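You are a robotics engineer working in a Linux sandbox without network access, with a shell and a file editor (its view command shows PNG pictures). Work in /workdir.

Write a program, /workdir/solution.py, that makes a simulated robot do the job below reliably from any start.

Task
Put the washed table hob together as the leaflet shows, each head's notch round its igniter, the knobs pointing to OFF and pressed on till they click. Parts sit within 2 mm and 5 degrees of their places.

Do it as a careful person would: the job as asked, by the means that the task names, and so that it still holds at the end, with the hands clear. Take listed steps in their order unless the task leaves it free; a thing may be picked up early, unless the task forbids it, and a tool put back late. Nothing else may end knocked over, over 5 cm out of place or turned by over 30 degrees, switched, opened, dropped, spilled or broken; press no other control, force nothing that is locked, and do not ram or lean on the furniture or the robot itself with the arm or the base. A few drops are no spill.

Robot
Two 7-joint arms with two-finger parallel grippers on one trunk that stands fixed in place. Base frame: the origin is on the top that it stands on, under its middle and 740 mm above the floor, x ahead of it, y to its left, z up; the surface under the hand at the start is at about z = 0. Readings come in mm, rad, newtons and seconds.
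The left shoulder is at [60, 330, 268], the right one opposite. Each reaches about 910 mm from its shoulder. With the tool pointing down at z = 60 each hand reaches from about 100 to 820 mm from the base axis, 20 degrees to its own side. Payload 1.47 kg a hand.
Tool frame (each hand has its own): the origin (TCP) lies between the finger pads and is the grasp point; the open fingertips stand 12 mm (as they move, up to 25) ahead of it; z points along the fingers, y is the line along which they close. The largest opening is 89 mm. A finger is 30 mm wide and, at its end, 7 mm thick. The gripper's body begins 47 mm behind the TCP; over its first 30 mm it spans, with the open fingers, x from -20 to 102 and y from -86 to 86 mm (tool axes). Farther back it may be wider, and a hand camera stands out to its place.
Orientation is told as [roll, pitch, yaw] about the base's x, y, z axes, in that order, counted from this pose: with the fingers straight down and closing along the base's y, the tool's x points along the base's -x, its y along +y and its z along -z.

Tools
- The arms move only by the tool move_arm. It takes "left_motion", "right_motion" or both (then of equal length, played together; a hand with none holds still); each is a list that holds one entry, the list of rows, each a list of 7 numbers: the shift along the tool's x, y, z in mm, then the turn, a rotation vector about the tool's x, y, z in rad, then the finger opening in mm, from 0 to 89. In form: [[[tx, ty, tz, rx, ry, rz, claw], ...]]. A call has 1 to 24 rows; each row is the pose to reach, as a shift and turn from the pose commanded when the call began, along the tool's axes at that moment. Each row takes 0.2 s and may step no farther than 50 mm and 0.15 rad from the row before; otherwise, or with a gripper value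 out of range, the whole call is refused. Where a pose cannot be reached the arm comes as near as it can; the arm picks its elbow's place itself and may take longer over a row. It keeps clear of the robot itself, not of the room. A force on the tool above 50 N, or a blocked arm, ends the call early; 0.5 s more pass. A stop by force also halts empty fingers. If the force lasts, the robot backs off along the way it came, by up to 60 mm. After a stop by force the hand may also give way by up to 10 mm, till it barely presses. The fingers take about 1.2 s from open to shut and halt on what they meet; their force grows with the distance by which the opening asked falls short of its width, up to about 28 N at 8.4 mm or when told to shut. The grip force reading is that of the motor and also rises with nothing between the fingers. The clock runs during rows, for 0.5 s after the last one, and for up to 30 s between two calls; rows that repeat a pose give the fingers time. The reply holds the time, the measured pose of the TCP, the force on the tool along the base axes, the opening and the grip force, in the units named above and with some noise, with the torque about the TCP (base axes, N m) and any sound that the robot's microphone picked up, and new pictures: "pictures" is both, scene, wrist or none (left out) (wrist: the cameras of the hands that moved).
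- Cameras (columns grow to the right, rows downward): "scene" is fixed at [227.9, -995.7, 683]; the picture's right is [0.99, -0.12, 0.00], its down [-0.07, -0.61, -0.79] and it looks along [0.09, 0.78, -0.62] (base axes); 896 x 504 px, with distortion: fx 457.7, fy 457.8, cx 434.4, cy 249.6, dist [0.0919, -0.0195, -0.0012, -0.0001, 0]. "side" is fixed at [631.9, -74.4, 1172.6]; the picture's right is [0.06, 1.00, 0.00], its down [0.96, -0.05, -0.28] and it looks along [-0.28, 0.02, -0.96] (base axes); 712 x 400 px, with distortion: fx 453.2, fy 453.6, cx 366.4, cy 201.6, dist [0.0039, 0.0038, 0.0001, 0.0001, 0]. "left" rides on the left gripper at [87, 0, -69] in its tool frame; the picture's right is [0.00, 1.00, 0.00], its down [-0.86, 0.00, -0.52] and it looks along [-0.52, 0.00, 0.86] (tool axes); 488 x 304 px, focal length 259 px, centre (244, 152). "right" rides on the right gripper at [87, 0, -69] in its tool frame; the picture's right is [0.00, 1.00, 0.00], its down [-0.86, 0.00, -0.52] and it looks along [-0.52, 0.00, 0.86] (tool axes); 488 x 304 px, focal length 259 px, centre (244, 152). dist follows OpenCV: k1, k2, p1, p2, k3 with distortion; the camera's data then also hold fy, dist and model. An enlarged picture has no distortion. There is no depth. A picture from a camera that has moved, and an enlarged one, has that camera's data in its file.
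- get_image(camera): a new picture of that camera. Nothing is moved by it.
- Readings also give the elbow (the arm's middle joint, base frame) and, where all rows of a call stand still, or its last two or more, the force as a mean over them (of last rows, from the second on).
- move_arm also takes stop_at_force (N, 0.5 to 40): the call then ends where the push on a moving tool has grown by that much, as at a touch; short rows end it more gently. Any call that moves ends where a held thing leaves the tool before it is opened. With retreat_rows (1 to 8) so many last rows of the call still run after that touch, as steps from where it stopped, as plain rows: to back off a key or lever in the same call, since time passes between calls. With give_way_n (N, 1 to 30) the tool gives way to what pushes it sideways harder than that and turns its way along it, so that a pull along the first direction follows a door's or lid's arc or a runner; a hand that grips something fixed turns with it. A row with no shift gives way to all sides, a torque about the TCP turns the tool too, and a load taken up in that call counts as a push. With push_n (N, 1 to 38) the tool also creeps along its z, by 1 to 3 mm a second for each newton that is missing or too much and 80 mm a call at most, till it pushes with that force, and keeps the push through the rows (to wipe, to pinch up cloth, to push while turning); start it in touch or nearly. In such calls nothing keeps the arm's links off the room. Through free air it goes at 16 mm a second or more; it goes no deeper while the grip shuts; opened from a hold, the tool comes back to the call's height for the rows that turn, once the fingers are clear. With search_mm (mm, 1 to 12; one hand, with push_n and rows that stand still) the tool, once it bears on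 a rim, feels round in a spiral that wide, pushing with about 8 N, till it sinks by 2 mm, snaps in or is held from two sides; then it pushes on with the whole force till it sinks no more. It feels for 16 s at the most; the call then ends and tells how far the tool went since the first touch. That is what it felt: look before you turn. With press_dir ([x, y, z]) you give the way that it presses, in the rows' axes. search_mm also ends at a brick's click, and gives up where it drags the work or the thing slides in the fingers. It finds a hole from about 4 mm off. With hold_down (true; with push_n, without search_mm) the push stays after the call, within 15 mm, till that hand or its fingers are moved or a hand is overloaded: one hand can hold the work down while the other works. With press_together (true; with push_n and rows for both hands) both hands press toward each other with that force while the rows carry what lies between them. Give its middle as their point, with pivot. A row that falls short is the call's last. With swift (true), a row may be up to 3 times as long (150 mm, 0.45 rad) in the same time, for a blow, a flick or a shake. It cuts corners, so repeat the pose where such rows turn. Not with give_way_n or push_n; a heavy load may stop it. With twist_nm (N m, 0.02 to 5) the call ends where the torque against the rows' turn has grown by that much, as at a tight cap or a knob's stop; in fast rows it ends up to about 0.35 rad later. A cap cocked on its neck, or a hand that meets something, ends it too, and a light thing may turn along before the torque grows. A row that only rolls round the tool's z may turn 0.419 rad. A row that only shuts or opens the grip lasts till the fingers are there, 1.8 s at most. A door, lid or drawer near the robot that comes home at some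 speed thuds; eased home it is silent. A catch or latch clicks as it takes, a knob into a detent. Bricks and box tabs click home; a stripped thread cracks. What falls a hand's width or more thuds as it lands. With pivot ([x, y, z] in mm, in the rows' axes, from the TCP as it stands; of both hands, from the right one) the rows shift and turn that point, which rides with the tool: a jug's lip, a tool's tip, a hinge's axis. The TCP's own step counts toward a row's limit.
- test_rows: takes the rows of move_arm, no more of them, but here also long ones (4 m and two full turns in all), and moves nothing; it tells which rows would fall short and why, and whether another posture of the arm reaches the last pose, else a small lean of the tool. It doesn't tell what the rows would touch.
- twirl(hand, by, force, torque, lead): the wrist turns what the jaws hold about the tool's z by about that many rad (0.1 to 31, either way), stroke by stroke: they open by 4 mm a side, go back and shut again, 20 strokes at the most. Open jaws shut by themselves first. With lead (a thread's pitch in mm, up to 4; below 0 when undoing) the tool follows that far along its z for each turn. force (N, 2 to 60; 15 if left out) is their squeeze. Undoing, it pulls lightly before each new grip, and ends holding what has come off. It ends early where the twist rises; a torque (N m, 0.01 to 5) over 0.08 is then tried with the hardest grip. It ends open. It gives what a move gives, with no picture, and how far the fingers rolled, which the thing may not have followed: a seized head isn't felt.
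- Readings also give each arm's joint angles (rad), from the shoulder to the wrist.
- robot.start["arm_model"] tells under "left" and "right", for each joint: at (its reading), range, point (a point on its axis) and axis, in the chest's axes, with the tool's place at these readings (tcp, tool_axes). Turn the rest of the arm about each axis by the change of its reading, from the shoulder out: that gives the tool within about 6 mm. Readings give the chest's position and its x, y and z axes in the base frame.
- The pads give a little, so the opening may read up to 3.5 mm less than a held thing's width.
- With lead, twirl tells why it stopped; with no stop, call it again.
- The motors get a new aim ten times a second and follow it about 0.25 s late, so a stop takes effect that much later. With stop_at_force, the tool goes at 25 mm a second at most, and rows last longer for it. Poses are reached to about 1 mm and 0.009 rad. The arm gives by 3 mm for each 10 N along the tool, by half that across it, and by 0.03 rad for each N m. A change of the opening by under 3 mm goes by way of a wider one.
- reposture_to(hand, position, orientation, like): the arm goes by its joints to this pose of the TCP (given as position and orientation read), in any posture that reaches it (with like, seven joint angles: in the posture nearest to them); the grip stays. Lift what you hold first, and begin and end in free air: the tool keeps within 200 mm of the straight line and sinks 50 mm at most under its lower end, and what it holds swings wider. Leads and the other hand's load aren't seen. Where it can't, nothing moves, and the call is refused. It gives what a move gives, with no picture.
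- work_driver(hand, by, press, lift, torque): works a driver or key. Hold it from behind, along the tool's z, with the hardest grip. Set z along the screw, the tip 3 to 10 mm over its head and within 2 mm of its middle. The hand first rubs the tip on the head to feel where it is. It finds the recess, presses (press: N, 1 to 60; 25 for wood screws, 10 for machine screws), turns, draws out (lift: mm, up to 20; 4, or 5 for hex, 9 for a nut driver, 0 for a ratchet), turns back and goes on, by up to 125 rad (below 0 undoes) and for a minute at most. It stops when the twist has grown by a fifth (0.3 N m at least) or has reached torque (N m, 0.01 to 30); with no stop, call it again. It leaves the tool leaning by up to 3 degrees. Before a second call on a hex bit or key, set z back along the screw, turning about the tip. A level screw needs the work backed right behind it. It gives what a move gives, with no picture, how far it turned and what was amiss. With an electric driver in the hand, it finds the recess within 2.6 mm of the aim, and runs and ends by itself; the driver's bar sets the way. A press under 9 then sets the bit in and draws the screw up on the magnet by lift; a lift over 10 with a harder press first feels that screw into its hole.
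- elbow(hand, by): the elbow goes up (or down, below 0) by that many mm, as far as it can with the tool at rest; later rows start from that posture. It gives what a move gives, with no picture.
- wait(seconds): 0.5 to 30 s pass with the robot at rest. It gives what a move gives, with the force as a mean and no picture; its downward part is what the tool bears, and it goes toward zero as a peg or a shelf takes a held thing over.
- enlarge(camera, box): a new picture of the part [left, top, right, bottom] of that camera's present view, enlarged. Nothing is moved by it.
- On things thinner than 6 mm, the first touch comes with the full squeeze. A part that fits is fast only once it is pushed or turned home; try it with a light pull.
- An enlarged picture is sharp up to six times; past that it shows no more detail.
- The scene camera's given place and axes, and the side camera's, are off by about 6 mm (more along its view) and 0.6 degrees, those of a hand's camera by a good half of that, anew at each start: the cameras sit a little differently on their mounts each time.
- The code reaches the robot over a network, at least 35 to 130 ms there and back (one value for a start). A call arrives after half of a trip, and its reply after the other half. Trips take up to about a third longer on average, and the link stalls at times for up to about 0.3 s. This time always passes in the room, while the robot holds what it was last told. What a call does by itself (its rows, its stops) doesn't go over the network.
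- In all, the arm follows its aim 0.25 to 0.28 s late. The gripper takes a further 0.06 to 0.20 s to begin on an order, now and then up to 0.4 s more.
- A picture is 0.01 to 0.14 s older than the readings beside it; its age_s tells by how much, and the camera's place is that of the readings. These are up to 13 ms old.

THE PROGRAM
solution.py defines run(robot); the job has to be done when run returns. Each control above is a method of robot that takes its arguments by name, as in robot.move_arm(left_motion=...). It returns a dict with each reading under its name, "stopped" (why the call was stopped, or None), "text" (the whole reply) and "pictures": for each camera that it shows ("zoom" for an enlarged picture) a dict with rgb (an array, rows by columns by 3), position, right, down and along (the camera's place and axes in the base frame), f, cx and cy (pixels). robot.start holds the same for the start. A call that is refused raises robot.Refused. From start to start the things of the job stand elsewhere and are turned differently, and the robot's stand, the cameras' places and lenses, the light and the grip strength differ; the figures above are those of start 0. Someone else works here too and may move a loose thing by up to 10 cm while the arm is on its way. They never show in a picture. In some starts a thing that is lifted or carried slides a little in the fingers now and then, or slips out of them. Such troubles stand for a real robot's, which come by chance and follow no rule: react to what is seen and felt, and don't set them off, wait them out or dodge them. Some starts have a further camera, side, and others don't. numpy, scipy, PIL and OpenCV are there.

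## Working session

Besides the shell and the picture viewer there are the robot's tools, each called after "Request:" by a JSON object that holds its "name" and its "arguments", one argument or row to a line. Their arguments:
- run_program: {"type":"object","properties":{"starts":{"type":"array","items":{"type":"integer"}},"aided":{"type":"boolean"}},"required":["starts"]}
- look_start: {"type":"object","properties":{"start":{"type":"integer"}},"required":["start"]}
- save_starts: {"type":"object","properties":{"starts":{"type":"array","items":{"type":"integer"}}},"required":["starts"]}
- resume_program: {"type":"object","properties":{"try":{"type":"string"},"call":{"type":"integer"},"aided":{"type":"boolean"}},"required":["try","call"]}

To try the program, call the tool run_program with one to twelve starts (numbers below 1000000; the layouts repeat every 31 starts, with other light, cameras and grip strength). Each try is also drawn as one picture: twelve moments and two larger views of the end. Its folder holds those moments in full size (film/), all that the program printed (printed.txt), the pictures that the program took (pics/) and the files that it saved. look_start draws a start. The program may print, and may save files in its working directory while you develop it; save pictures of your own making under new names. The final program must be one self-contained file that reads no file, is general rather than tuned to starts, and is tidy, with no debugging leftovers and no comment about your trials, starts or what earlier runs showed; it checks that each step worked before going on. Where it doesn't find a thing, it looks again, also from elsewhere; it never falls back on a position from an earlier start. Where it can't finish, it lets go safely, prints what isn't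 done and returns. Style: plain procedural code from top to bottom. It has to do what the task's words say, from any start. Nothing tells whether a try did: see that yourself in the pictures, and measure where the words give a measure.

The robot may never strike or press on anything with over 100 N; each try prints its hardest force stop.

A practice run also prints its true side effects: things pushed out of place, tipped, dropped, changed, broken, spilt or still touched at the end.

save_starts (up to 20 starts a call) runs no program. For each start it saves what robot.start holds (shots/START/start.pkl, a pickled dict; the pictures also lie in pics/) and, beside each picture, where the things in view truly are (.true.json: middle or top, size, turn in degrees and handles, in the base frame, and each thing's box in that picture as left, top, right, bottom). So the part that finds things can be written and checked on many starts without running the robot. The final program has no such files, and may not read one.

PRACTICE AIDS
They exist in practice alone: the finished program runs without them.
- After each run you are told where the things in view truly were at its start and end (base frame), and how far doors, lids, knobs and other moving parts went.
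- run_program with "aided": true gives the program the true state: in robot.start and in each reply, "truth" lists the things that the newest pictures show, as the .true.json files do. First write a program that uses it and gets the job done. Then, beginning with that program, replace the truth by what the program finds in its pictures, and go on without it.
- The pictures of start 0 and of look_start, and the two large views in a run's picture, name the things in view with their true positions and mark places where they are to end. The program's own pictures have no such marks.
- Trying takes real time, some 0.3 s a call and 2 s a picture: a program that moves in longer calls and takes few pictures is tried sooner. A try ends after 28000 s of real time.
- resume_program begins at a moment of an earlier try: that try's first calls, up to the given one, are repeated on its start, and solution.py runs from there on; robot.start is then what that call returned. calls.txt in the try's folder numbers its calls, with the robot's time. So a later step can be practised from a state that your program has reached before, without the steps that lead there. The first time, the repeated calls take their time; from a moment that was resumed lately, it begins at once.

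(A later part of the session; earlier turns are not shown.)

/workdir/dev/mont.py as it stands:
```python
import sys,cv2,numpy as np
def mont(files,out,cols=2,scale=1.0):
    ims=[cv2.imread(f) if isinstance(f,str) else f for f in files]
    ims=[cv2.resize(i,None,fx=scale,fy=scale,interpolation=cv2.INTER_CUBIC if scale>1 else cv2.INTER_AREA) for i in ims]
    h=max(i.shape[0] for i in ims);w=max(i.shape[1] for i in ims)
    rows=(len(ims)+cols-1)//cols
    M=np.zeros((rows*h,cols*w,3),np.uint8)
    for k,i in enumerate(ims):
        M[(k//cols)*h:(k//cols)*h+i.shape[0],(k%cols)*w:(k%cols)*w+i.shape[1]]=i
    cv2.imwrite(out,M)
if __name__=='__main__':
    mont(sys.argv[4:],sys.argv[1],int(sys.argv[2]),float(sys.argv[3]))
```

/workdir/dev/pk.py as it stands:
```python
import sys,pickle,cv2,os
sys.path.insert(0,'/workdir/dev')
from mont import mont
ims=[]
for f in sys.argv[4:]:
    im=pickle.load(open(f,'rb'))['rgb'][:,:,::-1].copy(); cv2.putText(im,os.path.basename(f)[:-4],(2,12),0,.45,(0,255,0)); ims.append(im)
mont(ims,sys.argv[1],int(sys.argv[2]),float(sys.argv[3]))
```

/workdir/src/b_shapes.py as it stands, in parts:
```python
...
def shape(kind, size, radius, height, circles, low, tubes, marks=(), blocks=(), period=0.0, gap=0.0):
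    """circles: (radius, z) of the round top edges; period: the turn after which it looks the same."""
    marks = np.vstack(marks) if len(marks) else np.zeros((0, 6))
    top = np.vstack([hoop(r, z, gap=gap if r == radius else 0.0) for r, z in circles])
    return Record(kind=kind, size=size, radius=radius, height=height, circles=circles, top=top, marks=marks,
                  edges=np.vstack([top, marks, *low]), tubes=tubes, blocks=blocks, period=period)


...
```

Request:
{"name": "run_program", "arguments": {
  "starts": [12,14,16,17,18,19,22,23,24,25,26,27]
}}

```text
start 12: the program ran to its end; ended at 566 s after 377 calls; force stops 0; side effects: none; picture: runs/014_start12/film.png
truly, at the start (base frame, mm): table hob body middle [269.0, -67.0, 40.0], turned -178.0 degrees; large spill dish middle [199.0, 195.0, 8.0], turned 28.0 degrees; large burner head middle [337.0, -567.0, 12.0], turned -155.0 degrees; large flame ring middle [370.0, 337.0, 6.0], turned 100.0 degrees; large burner cap middle [434.0, -482.0, 8.0], turned 141.0 degrees; large pan support middle [404.0, -335.0, 28.0], turned -80.0 degrees; small spill dish middle [236.0, -281.0, 8.0], turned 84.0 degrees; small burner head middle [496.0, 301.0, 12.0], turned -180.0 degrees; small flame ring middle [119.0, -409.0, 6.0], turned -163.0 degrees; small burner cap middle [380.0, 479.0, 8.0], turned 93.0 degrees; small pan support middle [463.0, 170.0, 28.0], turned -123.0 degrees; hob knob middle [608.0, 322.0, 14.0], turned -9.0 degrees; hob knob middle [506.0, 21.0, 14.0], turned -5.0 degrees; table hob leaflet middle [666.0, 32.0, 133.0], turned -87.0 degrees
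truly, at the end (base frame, mm): table hob body middle [270.0, -67.0, 40.0], turned -178.0 degrees; large spill dish middle [356.0, -83.0, 70.0], turned 1.0 degrees; large burner head middle [355.0, -84.0, 75.0], turned -176.0 degrees; large flame ring middle [355.0, -84.0, 88.0], turned 41.0 degrees; large burner cap middle [354.0, -84.0, 96.0], turned -157.0 degrees; large pan support middle [354.0, -83.0, 90.0], turned -88.0 degrees; small spill dish middle [178.0, -89.0, 70.0], turned 175.0 degrees; small burner head middle [178.0, -89.0, 75.0], turned 180.0 degrees; small flame ring middle [178.0, -89.0, 88.0], turned -41.0 degrees; small burner cap middle [178.0, -89.0, 96.0], turned -10.0 degrees; small pan support middle [179.0, -89.0, 90.0], turned -88.0 degrees; hob knob middle [351.0, 33.0, 79.0], turned -178.0 degrees; hob knob middle [174.0, 28.0, 79.0], turned -178.0 degrees
The hob is put together.
press:Ldish press:Lhead press:knob press:knob refusals 0

start 14: the program ran to its end; ended at 726 s after 510 calls; force stops 0; side effects: none; picture: runs/014_start14/film.png
truly, at the start (base frame, mm): table hob body middle [344.0, -150.0, 40.0], turned -90.0 degrees; large spill dish middle [123.0, 121.0, 8.0], turned 75.0 degrees; large burner head middle [111.0, -557.0, 12.0], turned -47.0 degrees; large flame ring middle [631.0, 155.0, 6.0], turned -146.0 degrees; large burner cap middle [452.0, -396.0, 8.0], turned -75.0 degrees; large pan support middle [495.0, -591.0, 28.0], turned -170.0 degrees; small spill dish middle [292.0, -453.0, 8.0], turned -104.0 degrees; small burner head middle [450.0, 278.0, 12.0], turned -33.0 degrees; small flame ring middle [160.0, -402.0, 6.0], turned 86.0 degrees; small burner cap middle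 [358.0, 341.0, 8.0], turned -52.0 degrees; small pan support middle [424.0, 146.0, 28.0], turned 110.0 degrees; hob knob middle [242.0, 100.0, 14.0], turned -172.0 degrees; hob knob middle [371.0, -675.0, 14.0], turned -107.0 degrees
truly, at the end (base frame, mm): table hob body middle [344.0, -150.0, 40.0], turned -90.0 degrees; large spill dish middle [363.0, -65.0, 70.0], turned 107.0 degrees; large burner head middle [364.0, -65.0, 75.0], turned -90.0 degrees; large flame ring middle [363.0, -65.0, 88.0], turned 169.0 degrees; large burner cap middle [363.0, -65.0, 96.0], turned 0.0 degrees; large pan support middle [364.0, -66.0, 90.0], turned -90.0 degrees; small spill dish middle [363.0, -242.0, 70.0], turned -61.0 degrees; small burner head middle [363.0, -242.0, 75.0], turned -90.0 degrees; small flame ring middle [362.0, -243.0, 88.0], turned 147.0 degrees; small burner cap middle [362.0, -243.0, 96.0], turned -112.0 degrees; small pan support middle [364.0, -243.0, 90.0], turned 90.0 degrees; hob knob middle [246.0, -65.0, 79.0], turned -90.0 degrees; hob knob middle [246.0, -242.0, 79.0], turned -90.0 degrees
The hob is put together.
Sdish:2picks repost noroute:Shead noroute:Shead noroute:Shead noroute:Shead Shead:5picks repost press:knob press:knob knob:2picks press:knob refusals 12

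start 16: the program ran to its end; ended at 819 s after 559 calls; force stops 0; side effects: none; picture: runs/014_start16/film.png
truly, at the start (base frame, mm): table hob body middle [309.0, 78.0, 40.0], turned -3.0 degrees; large spill dish middle [216.0, 328.0, 8.0], turned -76.0 degrees; large burner head middle [283.0, -298.0, 12.0], turned 167.0 degrees; large flame ring middle [326.0, 547.0, 6.0], turned -53.0 degrees; large burner cap middle [703.0, -272.0, 8.0], turned -90.0 degrees; large pan support middle [422.0, -222.0, 28.0], turned -15.0 degrees; small spill dish middle [240.0, -160.0, 8.0], turned 92.0 degrees; small burner head middle [452.0, 512.0, 12.0], turned -128.0 degrees; small flame ring middle [568.0, -295.0, 6.0], turned 137.0 degrees; small burner cap middle [617.0, 478.0, 8.0], turned -78.0 degrees; small pan support middle [489.0, 346.0, 28.0], turned -115.0 degrees; hob knob middle [263.0, 467.0, 14.0], turned -84.0 degrees; hob knob middle [126.0, -223.0, 14.0], turned -68.0 degrees; table hob leaflet middle [686.0, 78.0, 133.0], turned -91.0 degrees
truly, at the end (base frame, mm): table hob body middle [309.0, 78.0, 40.0], turned -3.0 degrees; large spill dish middle [225.0, 102.0, 70.0], turned 161.0 degrees; large burner head middle [226.0, 102.0, 75.0], turned -2.0 degrees; large flame ring middle [226.0, 102.0, 88.0], turned -146.0 degrees; large burner cap middle [226.0, 102.0, 96.0], turned -63.0 degrees; large pan support middle [226.0, 101.0, 90.0], turned -3.0 degrees; small spill dish middle [402.0, 91.0, 70.0], turned 88.0 degrees; small burner head middle [402.0, 93.0, 75.0], turned -3.0 degrees; small flame ring middle [402.0, 92.0, 88.0], turned -171.0 degrees; small burner cap middle [402.0, 92.0, 96.0],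 turned -132.0 degrees; small pan support middle [403.0, 91.0, 90.0], turned 177.0 degrees; hob knob middle [396.0, -25.0, 79.0], turned -3.0 degrees; hob knob middle [126.0, -223.0, 14.0], turned -68.0 degrees
Not done: knob.
search:Sdish Sdish:2picks SLIP:Sring noroute:Sring search:Sring SLIP:Sring noroute:Sring search:Sring Sring:3picks SLIP:Scap noroute:Scap search:Scap Scap:2picks SLIP:Lsupport noroute:Lsupport search:Lsupport Lsupport:2picks Ssupport:2picks search:knob noroute:knob search:knob knob:0picks:FAILED refusals 0

start 17: the program ran to its end; ended at 544 s after 368 calls; force stops 0; side effects: none; picture: runs/014_start17/film.png
truly, at the start (base frame, mm): table hob body middle [344.0, -100.0, 40.0], turned -90.0 degrees; large spill dish middle [274.0, 174.0, 8.0], turned -79.0 degrees; large burner head middle [440.0, -519.0, 12.0], turned -86.0 degrees; large flame ring middle [327.0, 337.0, 6.0], turned 80.0 degrees; large burner cap middle [679.0, -370.0, 8.0], turned 14.0 degrees; large pan support middle [433.0, -387.0, 28.0], turned -178.0 degrees; small spill dish middle [231.0, -434.0, 8.0], turned 73.0 degrees; small burner head middle [301.0, 408.0, 12.0], turned 178.0 degrees; small flame ring middle [341.0, -538.0, 6.0], turned 104.0 degrees; small burner cap middle [87.0, 132.0, 8.0], turned 21.0 degrees; small pan support middle [464.0, 206.0, 28.0], turned -100.0 degrees; hob knob middle [581.0, 261.0, 14.0], turned 144.0 degrees; hob knob middle [239.0, -584.0, 14.0], turned -173.0 degrees; table hob leaflet middle [656.0, -45.0, 133.0], turned -87.0 degrees
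truly, at the end (base frame, mm): table hob body middle [344.0, -100.0, 40.0], turned -90.0 degrees; large spill dish middle [363.0, -15.0, 70.0], turned -109.0 degrees; large burner head middle [363.0, -15.0, 75.0], turned -90.0 degrees; large flame ring middle [362.0, -15.0, 88.0], turned 20.0 degrees; large burner cap middle [362.0, -15.0, 96.0], turned -180.0 degrees; large pan support middle [363.0, -15.0, 90.0], turned -90.0 degrees; small spill dish middle [363.0, -192.0, 70.0], turned 118.0 degrees; small burner head middle [363.0, -192.0, 75.0], turned -90.0 degrees; small flame ring middle [362.0, -192.0, 88.0], turned 164.0 degrees; small burner cap middle [363.0, -192.0, 96.0], turned 36.0 degrees; small pan support middle [363.0, -192.0, 90.0], turned -180.0 degrees; hob knob middle [246.0, -15.0, 79.0], turned -90.0 degrees; hob knob middle [246.0, -192.0, 79.0], turned -90.0 degrees
The hob is put together.
repost repost refusals 0

start 18: the program ran to its end; ended at 683 s after 469 calls; force stops 0; side effects: none; picture: runs/014_start18/film.png
truly, at the start (base frame, mm): table hob body middle [344.0, 0.0, 40.0], turned -90.0 degrees; large spill dish middle [288.0, 270.0, 8.0], turned -65.0 degrees; large burner head middle [215.0, -376.0, 12.0], turned -54.0 degrees; large flame ring middle [478.0, 416.0, 6.0], turned 168.0 degrees; large burner cap middle [416.0, -478.0, 8.0], turned 173.0 degrees; large pan support middle [626.0, -378.0, 28.0], turned -141.0 degrees; small spill dish middle [141.0, -210.0, 8.0], turned 101.0 degrees; small burner head middle [116.0, 143.0, 12.0], turned 30.0 degrees; small flame ring middle [363.0, -293.0, 6.0], turned 104.0 degrees; small burner cap middle [336.0, 490.0, 8.0], turned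 101.0 degrees; small pan support middle [451.0, 279.0, 28.0], turned -102.0 degrees; hob knob middle [526.0, 168.0, 14.0], turned -173.0 degrees; hob knob middle [371.0, -374.0, 14.0], turned 79.0 degrees; table hob leaflet middle [662.0, 10.0, 133.0], turned -89.0 degrees
truly, at the end (base frame, mm): table hob body middle [344.0, 0.0, 40.0], turned -90.0 degrees; large spill dish middle [364.0, 85.0, 70.0], turned -117.0 degrees; large burner head middle [364.0, 85.0, 75.0], turned -90.0 degrees; large flame ring middle [363.0, 84.0, 88.0], turned 108.0 degrees; large burner cap middle [362.0, 84.0, 96.0], turned -112.0 degrees; large pan support middle [364.0, 86.0, 90.0], turned -90.0 degrees; small spill dish middle [364.0, -92.0, 70.0], turned 86.0 degrees; small burner head middle [363.0, -93.0, 75.0], turned -90.0 degrees; small flame ring middle [363.0, -93.0, 88.0], turned 138.0 degrees; small burner cap middle [363.0, -92.0, 96.0], turned 11.0 degrees; small pan support middle [363.0, -92.0, 90.0], turned 180.0 degrees; hob knob middle [246.0, 85.0, 79.0], turned -91.0 degrees; hob knob middle [246.0, -92.0, 79.0], turned -90.0 degrees
The hob is put together.
search:Ldish Ldish:2picks SLIP:Lhead noroute:Lhead search:Lhead Lhead:2picks SLIP:Shead search:Shead search:Shead Shead:3picks SLIP:Sring noroute:Sring search:Sring Sring:2picks refusals 2

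start 19: the program ran to its end; ended at 598 s after 421 calls; force stops 0; side effects: none; picture: runs/014_start19/film.png
truly, at the start (base frame, mm): table hob body middle [344.0, 50.0, 40.0], turned -90.0 degrees; large spill dish middle [228.0, 490.0, 8.0], turned 76.0 degrees; large burner head middle [168.0, -253.0, 12.0], turned 143.0 degrees; large flame ring middle [113.0, 232.0, 6.0], turned 14.0 degrees; large burner cap middle [336.0, -399.0, 8.0], turned -163.0 degrees; large pan support middle [466.0, -226.0, 28.0], turned -68.0 degrees; small spill dish middle [289.0, -240.0, 8.0], turned -103.0 degrees; small burner head middle [627.0, 279.0, 12.0], turned -158.0 degrees; small flame ring middle [173.0, -337.0, 6.0], turned 160.0 degrees; small burner cap middle [349.0, 500.0, 8.0], turned 124.0 degrees; small pan support middle [393.0, 335.0, 28.0], turned -107.0 degrees; hob knob middle [555.0, 357.0, 14.0], turned 157.0 degrees; hob knob middle [571.0, -392.0, 14.0], turned -139.0 degrees; table hob leaflet middle [691.0, -26.0, 133.0], turned -90.0 degrees
truly, at the end (base frame, mm): table hob body middle [344.0, 50.0, 40.0], turned -90.0 degrees; large spill dish middle [363.0, 135.0, 70.0], turned 18.0 degrees; large burner head middle [363.0, 135.0, 75.0], turned -90.0 degrees; large flame ring middle [363.0, 135.0, 88.0], turned 58.0 degrees; large burner cap middle [363.0, 135.0, 96.0], turned -103.0 degrees; large pan support middle [363.0, 135.0, 90.0], turned 0.0 degrees; small spill dish middle [363.0, -41.0, 70.0], turned -87.0 degrees; small burner head middle [364.0, -41.0, 75.0], turned -91.0 degrees; small flame ring middle [364.0, -41.0, 88.0], turned -140.0 degrees; small burner cap middle [363.0, -41.0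, 96.0], turned 34.0 degrees; small pan support middle [363.0, -41.0, 90.0], turned 180.0 degrees; hob knob middle [246.0, 135.0, 79.0], turned -90.0 degrees; hob knob middle [246.0, -42.0, 79.0], turned -90.0 degrees
The hob is put together.
repost search:Ldish Ldish:2picks search:Lhead Lhead:2picks SLIP:knob noroute:knob search:knob knob:2picks press:knob refusals 0

start 22: the program ran to its end; ended at 541 s after 371 calls; force stops 0; side effects: none; picture: runs/014_start22/film.png
truly, at the start (base frame, mm): table hob body middle [308.0, 68.0, 40.0], turned -175.0 degrees; large spill dish middle [210.0, 313.0, 8.0], turned 58.0 degrees; large burner head middle [214.0, -363.0, 12.0], turned -25.0 degrees; large flame ring middle [342.0, 558.0, 6.0], turned 107.0 degrees; large burner cap middle [609.0, -418.0, 8.0], turned -174.0 degrees; large pan support middle [323.0, -194.0, 28.0], turned -95.0 degrees; small spill dish middle [111.0, -158.0, 8.0], turned -88.0 degrees; small burner head middle [435.0, 482.0, 12.0], turned -99.0 degrees; small flame ring middle [453.0, -377.0, 6.0], turned -100.0 degrees; small burner cap middle [133.0, 504.0, 8.0], turned -74.0 degrees; small pan support middle [437.0, 359.0, 28.0], turned -12.0 degrees; hob knob middle [554.0, 390.0, 14.0], turned -122.0 degrees; hob knob middle [454.0, -238.0, 14.0], turned -72.0 degrees; table hob leaflet middle [675.0, 13.0, 133.0], turned -89.0 degrees
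truly, at the end (base frame, mm): table hob body middle [308.0, 68.0, 40.0], turned -175.0 degrees; large spill dish middle [395.0, 55.0, 70.0], turned -43.0 degrees; large burner head middle [395.0, 55.0, 75.0], turned -176.0 degrees; large flame ring middle [395.0, 56.0, 88.0], turned 22.0 degrees; large burner cap middle [394.0, 56.0, 96.0], turned -124.0 degrees; large pan support middle [395.0, 55.0, 90.0], turned -85.0 degrees; small spill dish middle [218.0, 40.0, 70.0], turned -21.0 degrees; small burner head middle [218.0, 40.0, 75.0], turned -177.0 degrees; small flame ring middle [219.0, 41.0, 88.0], turned -15.0 degrees; small burner cap middle [219.0, 41.0, 96.0], turned 155.0 degrees; small pan support middle [218.0, 40.0, 90.0], turned -85.0 degrees; hob knob middle [208.0, 158.0, 79.0], turned -175.0 degrees; hob knob middle [385.0, 172.0, 79.0], turned -175.0 degrees
The hob is put together.
press:knob press:knob refusals 0

start 23: the program ran to its end; ended at 599 s after 382 calls; force stops 0; side effects: none; picture: runs/014_start23/film.png
truly, at the start (base frame, mm): table hob body middle [344.0, 50.0, 40.0], turned -90.0 degrees; large spill dish middle [212.0, 337.0, 8.0], turned -97.0 degrees; large burner head middle [562.0, -379.0, 12.0], turned -68.0 degrees; large flame ring middle [399.0, 464.0, 6.0], turned -32.0 degrees; large burner cap middle [548.0, -271.0, 8.0], turned 80.0 degrees; large pan support middle [415.0, -218.0, 28.0], turned -86.0 degrees; small spill dish middle [123.0, -174.0, 8.0], turned 98.0 degrees; small burner head middle [174.0, 500.0, 12.0], turned -175.0 degrees; small flame ring middle [451.0, -341.0, 6.0], turned 43.0 degrees; small burner cap middle [396.0, 552.0, 8.0], turned 165.0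 degrees; small pan support middle [579.0, 393.0, 28.0], turned 53.0 degrees; hob knob middle [501.0, 551.0, 14.0], turned 87.0 degrees; hob knob middle [442.0, -460.0, 14.0], turned -35.0 degrees; table hob leaflet middle [672.0, 63.0, 133.0], turned -86.0 degrees
truly, at the end (base frame, mm): table hob body middle [344.0, 50.0, 40.0], turned -90.0 degrees; large spill dish middle [363.0, 135.0, 70.0], turned 174.0 degrees; large burner head middle [364.0, 135.0, 75.0], turned -89.0 degrees; large flame ring middle [363.0, 135.0, 88.0], turned -92.0 degrees; large burner cap middle [363.0, 135.0, 96.0], turned 125.0 degrees; large pan support middle [363.0, 135.0, 90.0], turned 0.0 degrees; small spill dish middle [363.0, -42.0, 70.0], turned 129.0 degrees; small burner head middle [364.0, -42.0, 75.0], turned -90.0 degrees; small flame ring middle [363.0, -42.0, 88.0], turned 98.0 degrees; small burner cap middle [363.0, -42.0, 96.0], turned 75.0 degrees; small pan support middle [363.0, -42.0, 90.0], turned 0.0 degrees; hob knob middle [246.0, 135.0, 79.0], turned -90.0 degrees; hob knob middle [246.0, -42.0, 79.0], turned -90.0 degrees
The hob is put together.
repost repost press:knob refusals 1

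start 24: the program ran to its end; ended at 567 s after 407 calls; force stops 0; side effects: none; picture: runs/014_start24/film.png
truly, at the start (base frame, mm): table hob body middle [334.0, 166.0, 40.0], turned -179.0 degrees; large spill dish middle [217.0, 423.0, 8.0], turned 74.0 degrees; large burner head middle [313.0, -329.0, 12.0], turned 134.0 degrees; large flame ring middle [77.0, 560.0, 6.0], turned 86.0 degrees; large burner cap middle [531.0, -353.0, 8.0], turned -67.0 degrees; large pan support middle [450.0, -143.0, 28.0], turned -67.0 degrees; small spill dish middle [274.0, -50.0, 8.0], turned 17.0 degrees; small burner head middle [188.0, 550.0, 12.0], turned 32.0 degrees; small flame ring middle [230.0, -290.0, 6.0], turned 116.0 degrees; small burner cap middle [413.0, 633.0, 8.0], turned -47.0 degrees; small pan support middle [416.0, 408.0, 28.0], turned 105.0 degrees; hob knob middle [536.0, 557.0, 14.0], turned 12.0 degrees; hob knob middle [318.0, -237.0, 14.0], turned -46.0 degrees; table hob leaflet middle [642.0, 221.0, 133.0], turned -93.0 degrees
truly, at the end (base frame, mm): table hob body middle [334.0, 166.0, 40.0], turned -179.0 degrees; large spill dish middle [419.0, 148.0, 70.0], turned -15.0 degrees; large burner head middle [419.0, 147.0, 75.0], turned -180.0 degrees; large flame ring middle [419.0, 147.0, 88.0], turned -33.0 degrees; large burner cap middle [420.0, 147.0, 96.0], turned -21.0 degrees; large pan support middle [420.0, 147.0, 90.0], turned 1.0 degrees; small spill dish middle [242.0, 145.0, 70.0], turned 32.0 degrees; small burner head middle [242.0, 146.0, 75.0], turned 179.0 degrees; small flame ring middle [242.0, 145.0, 88.0], turned 146.0 degrees; small burner cap middle [241.0, 146.0, 96.0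], turned -136.0 degrees; small pan support middle [243.0, 145.0, 90.0], turned 1.0 degrees; hob knob middle [417.0, 265.0, 79.0], turned -179.0 degrees; hob knob middle [240.0, 262.0, 79.0], turned -179.0 degrees
The hob is put together.
repost SLIP:Lhead noroute:Lhead search:Lhead Lhead:2picks press:Shead SLIP:Sring noroute:Sring search:Sring Sring:2picks press:knob press:knob refusals 0

start 25: the program ran to its end; ended at 605 s after 409 calls; force stops 0; side effects: none; picture: runs/014_start25/film.png
truly, at the start (base frame, mm): table hob body middle [294.0, -200.0, 40.0], turned -90.0 degrees; large spill dish middle [169.0, 81.0, 8.0], turned -37.0 degrees; large burner head middle [266.0, -652.0, 12.0], turned -91.0 degrees; large flame ring middle [261.0, 259.0, 6.0], turned 13.0 degrees; large burner cap middle [552.0, -597.0, 8.0], turned -89.0 degrees; large pan support middle [388.0, -477.0, 28.0], turned -65.0 degrees; small spill dish middle [195.0, -489.0, 8.0], turned -133.0 degrees; small burner head middle [621.0, 69.0, 12.0], turned -151.0 degrees; small flame ring middle [493.0, -670.0, 6.0], turned 176.0 degrees; small burner cap middle [95.0, 222.0, 8.0], turned 43.0 degrees; small pan support middle [387.0, 93.0, 28.0], turned -110.0 degrees; hob knob middle [493.0, 234.0, 14.0], turned -65.0 degrees; hob knob middle [527.0, -502.0, 14.0], turned -169.0 degrees; table hob leaflet middle [599.0, -228.0, 133.0], turned -91.0 degrees
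truly, at the end (base frame, mm): table hob body middle [294.0, -200.0, 40.0], turned -90.0 degrees; large spill dish middle [314.0, -114.0, 70.0], turned -82.0 degrees; large burner head middle [313.0, -115.0, 75.0], turned -90.0 degrees; large flame ring middle [313.0, -115.0, 88.0], turned -32.0 degrees; large burner cap middle [313.0, -116.0, 96.0], turned -15.0 degrees; large pan support middle [313.0, -115.0, 90.0], turned 0.0 degrees; small spill dish middle [313.0, -292.0, 70.0], turned -72.0 degrees; small burner head middle [314.0, -292.0, 75.0], turned -90.0 degrees; small flame ring middle [314.0, -293.0, 88.0], turned -109.0 degrees; small burner cap middle [313.0, -293.0, 96.0], turned 118.0 degrees; small pan support middle [312.0, -292.0, 90.0], turned -180.0 degrees; hob knob middle [196.0, -292.0, 79.0], turned -89.0 degrees; hob knob middle [196.0, -115.0, 79.0], turned -90.0 degrees
The hob is put together.
Sdish:2picks Lsupport:2picks press:knob search:knob press:knob refusals 0

start 26: the program ran to its end; ended at 585 s after 385 calls; force stops 0; side effects: none; picture: runs/014_start26/film.png
truly, at the start (base frame, mm): table hob body middle [344.0, 50.0, 40.0], turned -90.0 degrees; large spill dish middle [188.0, 311.0, 8.0], turned -89.0 degrees; large burner head middle [190.0, -430.0, 12.0], turned -8.0 degrees; large flame ring middle [288.0, 580.0, 6.0], turned -87.0 degrees; large burner cap middle [537.0, -371.0, 8.0], turned -42.0 degrees; large pan support middle [454.0, -244.0, 28.0], turned -92.0 degrees; small spill dish middle [166.0, -207.0, 8.0], turned -89.0 degrees; small burner head middle [241.0, 459.0, 12.0], turned -116.0 degrees; small flame ring middle [41.0, -146.0, 6.0], turned -120.0 degrees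; small burner cap middle [435.0, 553.0, 8.0], turned -50.0 degrees; small pan support middle [445.0, 363.0, 28.0], turned -116.0 degrees; hob knob middle [637.0, 336.0, 14.0], turned -36.0 degrees; hob knob middle [301.0, -339.0, 14.0], turned 4.0 degrees; table hob leaflet middle [685.0, 54.0, 133.0], turned -91.0 degrees
truly, at the end (base frame, mm): table hob body middle [344.0, 50.0, 40.0], turned -90.0 degrees; large spill dish middle [363.0, 136.0, 70.0], turned -179.0 degrees; large burner head middle [363.0, 135.0, 75.0], turned -90.0 degrees; large flame ring middle [363.0, 136.0, 88.0], turned -177.0 degrees; large burner cap middle [363.0, 135.0, 96.0], turned 19.0 degrees; large pan support middle [363.0, 134.0, 90.0], turned 0.0 degrees; small spill dish middle [363.0, -42.0, 70.0], turned -57.0 degrees; small burner head middle [364.0, -42.0, 75.0], turned -88.0 degrees; small flame ring middle [364.0, -42.0, 88.0], turned -151.0 degrees; small burner cap middle [364.0, -41.0, 96.0], turned -140.0 degrees; small pan support middle [363.0, -41.0, 90.0], turned -180.0 degrees; hob knob middle [246.0, 135.0, 79.0], turned -91.0 degrees; hob knob middle [246.0, -42.0, 79.0], turned -90.0 degrees
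The hob is put together.
press:Shead refusals 0

start 27: the program ran to its end; ended at 691 s after 477 calls; force stops 0; side effects: none; picture: runs/014_start27/film.png
truly, at the start (base frame, mm): table hob body middle [344.0, 250.0, 40.0], turned -90.0 degrees; large spill dish middle [183.0, 545.0, 8.0], turned 117.0 degrees; large burner head middle [117.0, 93.0, 12.0], turned 11.0 degrees; large flame ring middle [383.0, 711.0, 6.0], turned 20.0 degrees; large burner cap middle [146.0, -54.0, 8.0], turned 80.0 degrees; large pan support middle [438.0, -27.0, 28.0], turned -65.0 degrees; small spill dish middle [282.0, -40.0, 8.0], turned -117.0 degrees; small burner head middle [612.0, 502.0, 12.0], turned 158.0 degrees; small flame ring middle [622.0, -51.0, 6.0], turned 10.0 degrees; small burner cap middle [159.0, 703.0, 8.0], turned -112.0 degrees; small pan support middle [420.0, 539.0, 28.0], turned -111.0 degrees; hob knob middle [627.0, 600.0, 14.0], turned 15.0 degrees; hob knob middle [419.0, -175.0, 14.0], turned 4.0 degrees; table hob leaflet middle [667.0, 230.0, 133.0], turned -95.0 degrees
truly, at the end (base frame, mm): table hob body middle [344.0, 250.0, 40.0], turned -90.0 degrees; large spill dish middle [364.0, 335.0, 70.0], turned 56.0 degrees; large burner head middle [363.0, 334.0, 75.0], turned -90.0 degrees; large flame ring middle [363.0, 334.0, 88.0], turned -25.0 degrees; large burner cap middle [362.0, 334.0, 96.0], turned 125.0 degrees; large pan support middle [363.0, 335.0, 90.0], turned 0.0 degrees; small spill dish middle [363.0, 158.0, 70.0], turned -82.0 degrees; small burner head middle [363.0, 158.0, 75.0], turned -90.0 degrees; small flame ring middle [363.0, 158.0, 88.0], turned 26.0 degrees;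 small burner cap middle [362.0, 158.0, 96.0], turned 143.0 degrees; small pan support middle [363.0, 159.0, 90.0], turned -180.0 degrees; hob knob middle [246.0, 335.0, 79.0], turned -90.0 degrees; hob knob middle [246.0, 158.0, 79.0], turned -90.0 degrees
The hob is put together.
repost press:Shead SLIP:Sring noroute:Sring search:Sring Sring:2picks Lcap:2picks Lsupport:2picks SLIP:Ssupport noroute:Ssupport search:Ssupport press:Ssupport Ssupport:3picks SLIP:knob noroute:knob search:knob knob:2picks search:knob press:knob refusals 0
```

```bash
cd /workdir; cp -r src src_v3; sed -n '/== Ssupport/,$p' runs/014_start16/log.txt | cut -c1-230; echo; sed -n '/== Sdish/,/== Lhead/p;/== Shead/,/== Lring/p' runs/014_start14/log.txt | cut -c1-260
```

```text
 536.8 == Ssupport (489.0,345.9,-0.0 y-25.8 t0.0)
 548.5  plan left j [-0.2, -1.0, -0.7, 2.1, -0.6, 1.8, 0.7] final cost0.6 w38 (489.0,345.9,69.3 y-115.8 t0.0) roll242-> (402.0,92.1,131.3 y177.1 t0.0) roll212
 555.9   standing s083.pkl q0.74 (489.7,346.2,0.0 y-25.6 t0.0) vs guess [0.5 0.5 0.0 |-0.0 -0.0 0.2]
 564.8   pick True w 37.8 j [0.4, 0.1, -0.4, 2.4, 0.1, 0.7, 1.0]
 568.3   held s085.pkl q0.74 w 37.8 slide(tool) [-0.3 -0.4 0.0 |-0.1 -0.2 0.5]
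 573.6   lowered short 0.1 xy err [ 0.7 -0.8] F [ 0.1  1.7 -2.5] w 37.8 j [0.8, -0.0, -0.1, 2.4, -0.0, 0.8, 0.6]
 577.0   seated s086.pkl q0.74 (403.4,90.8,62.0 y-93.3 t0.0) vs guess [1.2 1.4 0.0 |0.0 -0.0 -0.4]
 577.0  plan left j [0.7, -0.1, -0.1, 2.2, -0.0, 1.0, 0.6] final cost0.1 w38 (403.4,90.8,131.3 y176.7 t0.0) roll212-> (402.0,92.1,131.3 y177.1 t0.0) roll212
 578.8   seated s087.pkl q0.70 (403.1,90.7,62.0 y-93.3 t0.0) vs guess [0.1 -0.3 0.0 |-0.0 -0.0 -0.0]
 587.9   pick True w 38.0 j [0.7, -0.1, -0.1, 2.3, -0.0, 0.9, 0.6]
 589.3   held s089.pkl q0.74 w 38.0 slide(tool) [-0.1 -0.8 0.0 |-0.2 -0.3 0.3]
 594.5   lowered short 0.4 xy err [ 0.4 -0.1] F [ 0.1  0.2 -2. ] w 38.0 j [0.7, -0.0, -0.1, 2.4, -0.0, 0.8, 0.6]
 598.1   seated s090.pkl q0.69 (403.0,91.4,62.0 y-93.3 t0.0) vs guess [0.7 1.1 0.0 |0.0 -0.0 -0.4]
 598.1 == knob (262.9,467.0,0.0 y10.6 t0.0)
 598.1  plan left j [0.7, -0.1, -0.1, 2.2, -0.0, 1.1, 0.6] final cost1.0 w12 (262.9,467.0,40.1 y-169.4 t0.0) roll157-> (396.0,-24.8,105.1 y-92.9 t0.0) roll314
 604.2   standing s091.pkl q0.74 (262.3,466.9,0.0 y5.8 t0.0) vs guess [-0.6 -0.0 0.0 |-0.0 -0.0 -4.8]
 612.2   pick True w 12.3 j [0.1, -0.6, -0.9, 3.0, -0.7, 0.7, -0.0]
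 619.3   held s093.pkl q0.65 w 12.3 slide(tool) [-0.6 0.3 2.3 |-0.2 2.9 0.5]
 624.6    ! left (396.5,-23.8,105.8 y-93.2 t3.1) w 12.3 F [ 1.2 -5.   0.3] None {'heard': 'snap'}
 624.6   lowered short -1.4 xy err [-0.  -0.9] F [ 1.2 -5.   0.3] w 12.3 j [1.2, 0.2, -0.4, 2.2, 0.2, 0.7, 2.2]
 628.1   seated s094.pkl q0.78 (396.0,-25.3,65.0 y86.8 t0.0) vs guess [-0.5 -0.0 0.0 |-0.0 -0.0 -0.3]
 628.1 == knob (127.9,-219.7,0.0 y15.6 t0.0)
 638.6  plan right j [-1.1, -0.6, -0.3, 2.2, -0.2, 1.6, 0.2] final cost4.6 w35 (127.8,-215.7,29.5 y-89.4 t19.0) roll200-> (215.5,-14.6,94.5 y-17.9 t19.0) roll265
 646.2   standing s095.pkl q0.28 None vs guess [-0.6 8.1 -0.0 |-0.0 -0.0 -40.1]
 648.8   look_for True near [ 128. -220.    0.] (128.7,-217.4,-0.0 y-0.0 t0.0)
 648.8  plan right j [0.3, -1.1, 0.5, 2.7, 0.4, 1.5, -0.5] final cost4.3 w35 (131.4,-214.6,29.5 y-135.0 t19.0) roll172-> (216.6,-12.9,94.5 y-47.9 t19.0) roll237
 651.7   standing s097.pkl q0.41 None vs guess [-4.9 -8.6 -0.0 |-0.0 -0.0 27.8]
 687.3    ! left (133.0,-166.9,254.9 y101.4 t30.2) w 88.3 F [-0.5  0.1  0.2] None {'left hand out of reach, approached as far as the arm can': 'row 9 (row 9: the arm would meet the other arm; short by 18.0 mm and 0.035 rad)'}
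 687.3    no route left (133.0,-166.9,254.9 y101.4 t30.2) (123.1,-180.2,252.7 y100.0 t31.0) every row is in reach
 815.1   look_for False near [ 129. -217.   -0.] None
 818.8 END search:Sdish Sdish:2picks SLIP:Sring noroute:Sring search:Sring SLIP:Sring noroute:Sring search:Sring Sring:3picks SLIP:Scap noroute:Scap search:Scap Scap:2picks SLIP:Lsupport noroute:Lsupport search:Lsupport Lsupport:2

 149.3 == Sdish (292.7,-453.6,0.0 y0.0 t0.0)
 159.7  plan right j [-2.1, -0.6, 0.4, 2.2, 0.2, 1.6, -0.2] final cost1.8 w4 (257.2,-489.0,28.7 y135.0 t0.0) roll174-> (363.1,-292.2,90.7 y-180.0 t0.0) roll173
 163.6   standing s039.pkl q0.91 (292.1,-453.1,0.0 y-0.6 t0.0) vs guess [-0.5 0.5 0.0 |-0.0 0.0 -0.6]
 171.0   pick False w 23.1 j [-1.3, -0.7, 0.7, 2.9, 0.6, 0.9, -0.3]
 171.0  plan right j [-1.3, -0.7, 0.7, 2.9, 0.6, 0.9, -0.3] final cost1.5 w4 (305.1,-404.6,28.7 y165.0 t0.0) roll182-> (337.9,-198.5,90.7 y-150.0 t0.0) roll185
 173.3   standing s040.pkl q0.84 (292.1,-453.3,0.0 y0.4 t0.0) vs guess [-0.0 -0.2 0.0 |-0.0 -0.0 0.4]
 181.5   pick True w 4.9 j [-1.0, -0.4, 0.9, 3.0, 0.7, 0.6, -0.5]
 184.7   held s042.pkl q0.80 w 4.9 slide(tool) [-0.9 -0.3 0.0 |0.6 -0.4 -0.0]
 190.0   lowered short -0.3 xy err [-0.3  0.6] F [ 0.7 -1.9  0.2] w 4.9 j [-0.6, -0.6, 1.1, 2.8, 0.7, 0.8, -0.6]
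 193.6   seated s043.pkl q0.79 (363.5,-240.7,62.0 y48.2 t0.0) vs guess [1.2 0.6 -0.0 |-0.0 -0.0 3.2]
 193.6 == Lhead (110.6,-558.8,-0.0 y-136.7 t0.0)
 228.4 == Shead (450.3,277.7,-0.0 y-122.6 t0.0)
 242.4   reposture right True [-2.8, 1.4, 2.5, 2.0, -0.9, 2.2, 1.1] [-1.5, -0.6, -0.0, 2.2, -0.0, 1.5, 0.0]
 242.4  plan left j [0.2, -1.3, -0.7, 2.1, -0.8, 2.1, 1.0] final cost2.2 w45 (450.3,277.7,32.9 y87.4 t0.0) roll95-> (363.1,-242.0,95.9 y30.0 t0.0) roll92
 249.9   standing s048.pkl q0.78 (450.2,277.4,0.0 y-124.2 t0.0) vs guess [0.3 0.1 0.0 |-0.0 0.0 -1.6]
 259.2   pick True w 44.6 j [1.8, -1.4, -1.5, 2.4, -1.4, 1.5, -0.6]
 259.2    no route left (450.2,277.4,46.9 y85.8 t0.0) (363.1,-242.0,122.9 y30.0 t0.0) left hand would fall short: row 11, 12, 13, 14 (row 11: joint 1 at its end (1 is at the shoulder); short by 38.0 mm and 0.052 rad; another posture of the arm re
 265.8   lowered short -1.1 xy err [0.2 0.1] F [ 0.8 -0.3  1.2] w 44.6 j [1.8, -1.4, -1.6, 2.4, -1.5, 1.5, -0.6]
 269.4   standing s049.pkl q0.76 (449.5,277.5,0.0 y-124.0 t0.0) vs guess [0.5 -0.7 0.0 |-0.0 0.0 0.2]
 269.4  plan left j [1.8, -1.4, -1.4, 2.4, -1.3, 1.6, -0.6] final cost1.8 w45 (450.6,279.1,34.8 y56.0 t10.0) roll58-> (365.0,-242.0,97.8 y0.0 t10.0) roll59
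 272.0   standing s050.pkl q0.76 (449.2,277.4,0.0 y-123.1 t0.0) vs guess [0.2 -0.3 0.0 |0.0 -0.0 0.9]
 280.8   pick True w 44.3 j [1.8, -1.5, -1.5, 2.3, -1.4, 1.5, -1.2]
 280.8    no route left (450.2,279.1,48.8 y56.9 t10.0) (365.0,-242.0,124.8 y0.0 t10.0) left hand would fall short: row 10, 11, 12, 13 (row 10: joint 1 at its end (1 is at the shoulder); short by 42.0 mm and 0.052 rad; another posture of the arm re
 287.1   lowered short 0.6 xy err [-0.1 -0.1] F [ 0.8 -0.4  0.7] w 44.3 j [1.8, -1.6, -1.6, 2.3, -1.4, 1.5, -1.2]
 290.7   standing s051.pkl q0.78 (450.4,277.1,0.0 y-115.8 t0.0) vs guess [-0.6 1.2 0.0 |0.0 -0.0 7.3]
 290.7  plan left j [1.8, -1.5, -1.4, 2.3, -1.2, 1.6, -1.2] final cost3.6 w45 (450.4,277.1,32.9 y94.2 t0.0) roll102-> (363.1,-242.0,95.9 y30.0 t0.0) roll92
 293.6   standing s052.pkl q0.76 (450.4,277.5,0.0 y-117.0 t0.0) vs guess [-0.4 -0.2 0.0 |0.0 -0.0 -1.1]
 302.3   pick True w 44.6 j [1.8, -1.4, -1.5, 2.4, -1.4, 1.4, -0.5]
 302.3    no route left (450.4,277.5,46.9 y93.0 t0.0) (363.1,-242.0,122.9 y30.0 t0.0) left hand would fall short: row 10, 11, 12, 13 (row 10: joint 1 at its end (1 is at the shoulder); short by 40.0 mm and 0.07 rad; another posture of the arm rea
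 308.6   lowered short 0.1 xy err [-0.1 -0.5] F [-0.3  0.5  1.4] w 44.6 j [1.8, -1.4, -1.6, 2.4, -1.5, 1.4, -0.5]
 312.3   standing s053.pkl q0.76 (450.9,277.2,0.0 y-117.2 t0.0) vs guess [-0.4 0.4 0.0 |0.0 0.0 -0.2]
 312.3  plan left j [1.8, -1.3, -1.4, 2.4, -1.3, 1.5, -0.5] final cost4.2 w45 (450.9,277.2,32.9 y47.8 t0.0) roll56-> (363.1,-242.0,95.9 y-15.0 t0.0) roll47
 315.2   standing s054.pkl q0.80 (450.8,277.3,0.0 y-115.9 t0.0) vs guess [-0.1 -0.1 0.0 |0.0 0.0 1.3]
 323.9   pick True w 44.6 j [1.8, -1.5, -1.5, 2.4, -1.5, 1.5, -1.2]
 323.9    no route left (450.8,277.3,46.9 y49.1 t0.0) (363.1,-242.0,122.9 y-15.0 t0.0) left hand would fall short: row 10, 11, 12, 13 (row 10: joint 1 at its end (1 is at the shoulder); short by 38.0 mm and 0.07 rad; another posture of the arm rea
 330.3   lowered short 0.0 xy err [ 1.5 -0.2] F [-0.7 -1.   0.6] w 44.6 j [1.8, -1.5, -1.6, 2.4, -1.5, 1.5, -1.2]
 333.9   standing s055.pkl q0.79 (452.0,276.8,0.0 y-116.3 t0.0) vs guess [0.4 -0.2 0.0 |0.0 0.0 -0.2]
 342.1  plan right j [-1.5, -0.6, -0.0, 2.2, -0.0, 1.5, 0.0] final cost4.5 w45 (450.4,275.8,34.8 y33.7 t10.0) roll335-> (361.4,-241.0,97.8 y-30.0 t10.0) roll307
 357.5   standing s056.pkl q0.67 (451.8,277.3,0.0 y-116.0 t0.0) vs guess [-0.3 -0.4 0.0 |0.0 0.0 0.3]
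 366.2   pick True w 44.8 j [0.6, 1.1, 0.7, 1.1, -0.8, 1.0, -2.4]
 372.7   held s058.pkl q0.84 w 44.8 slide(tool) [-0.3 -0.5 0.1 |-0.0 -0.5 0.5]
 378.0   lowered short -0.0 xy err [-0.  -0.4] F [-0.9  0.5 -0.4] w 44.8 j [-0.3, -0.5, 0.7, 2.9, 0.3, 0.6, -2.5]
 381.6   seated s059.pkl q0.86 (362.3,-242.4,63.0 y-179.9 t0.0) vs guess [0.8 0.5 0.0 |-0.0 0.0 0.1]
 381.6 == Lring (630.9,154.7,-0.0 y0.0 t0.0)
```

```bash
cd /workdir/dev; cat t_show.py; python3 t_show.py a 2 ../runs/014_start16/s095.pkl ../runs/014_start16/s097.pkl; python3 pk.py b 2 1.5 ../runs/014_start16/s096.pkl ../runs/014_start16/s098.pkl; ls ../view | head -30
```

```text
from off import *
ims=[]
for f in sys.argv[3:]:
    v=loadv(f); e=v.extra
    im=draw(v,[(form(e['kind'],e['size']),e['fit'])] if e else [],1)
    cv2.putText(im,f.split('/')[-2][4:]+' '+f.split('/')[-1][:-4]+(f" {e['tag']} q{e['q']:.2f}" if e else ''),(2,12),0,.45,(0,255,255)); ims.append(im)
mont(ims,'/workdir/view/'+sys.argv[1]+'.png',int(sys.argv[2]),1.0)
Lcap.png
Ldish.png
Lhead.png
Lring.png
Lsup.png
Sdish.png
Shead.png
Sring.png
Ssup.png
a.png
b.png
knob.pngTraceback (most recent call last):
  File "/workdir/dev/pk.py", line 7, in <module>
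    mont(ims,sys.argv[1],int(sys.argv[2]),float(sys.argv[3]))
    ~~~~^^^^^^^^^^^^^^^^^^^^^^^^^^^^^^^^^^^^^^^^^^^^^^^^^^^^^
  File "/workdir/dev/mont.py", line 10, in mont
    cv2.imwrite(out,M)
    ~~~~~~~~~~~^^^^^^^
cv2.error: OpenCV(4.12.0) /io/opencv/modules/imgcodecs/src/loadsave.cpp:1051: error: (-2:Unspecified error) could not find a writer for the specified extension in function 'imwrite_'
```

```bash
cd /workdir/dev; python3 pk.py ../view/b.png 2 1.5 ../runs/014_start16/s096.pkl ../runs/014_start16/s098.pkl; python3 -c "
import cv2,numpy as np
a=cv2.imread('../view/a.png');b=cv2.imread('../view/b.png');print(a.shape,b.shape)
w=max(a.shape[1],b.shape[1]);p=lambda i:np.pad(i,((0,0),(0,w-i.shape[1]),(0,0)))
cv2.imwrite('../view/a.png',np.vstack([p(a),p(b)]))"
```

```text
(304, 976, 3) (456, 1464, 3)
```

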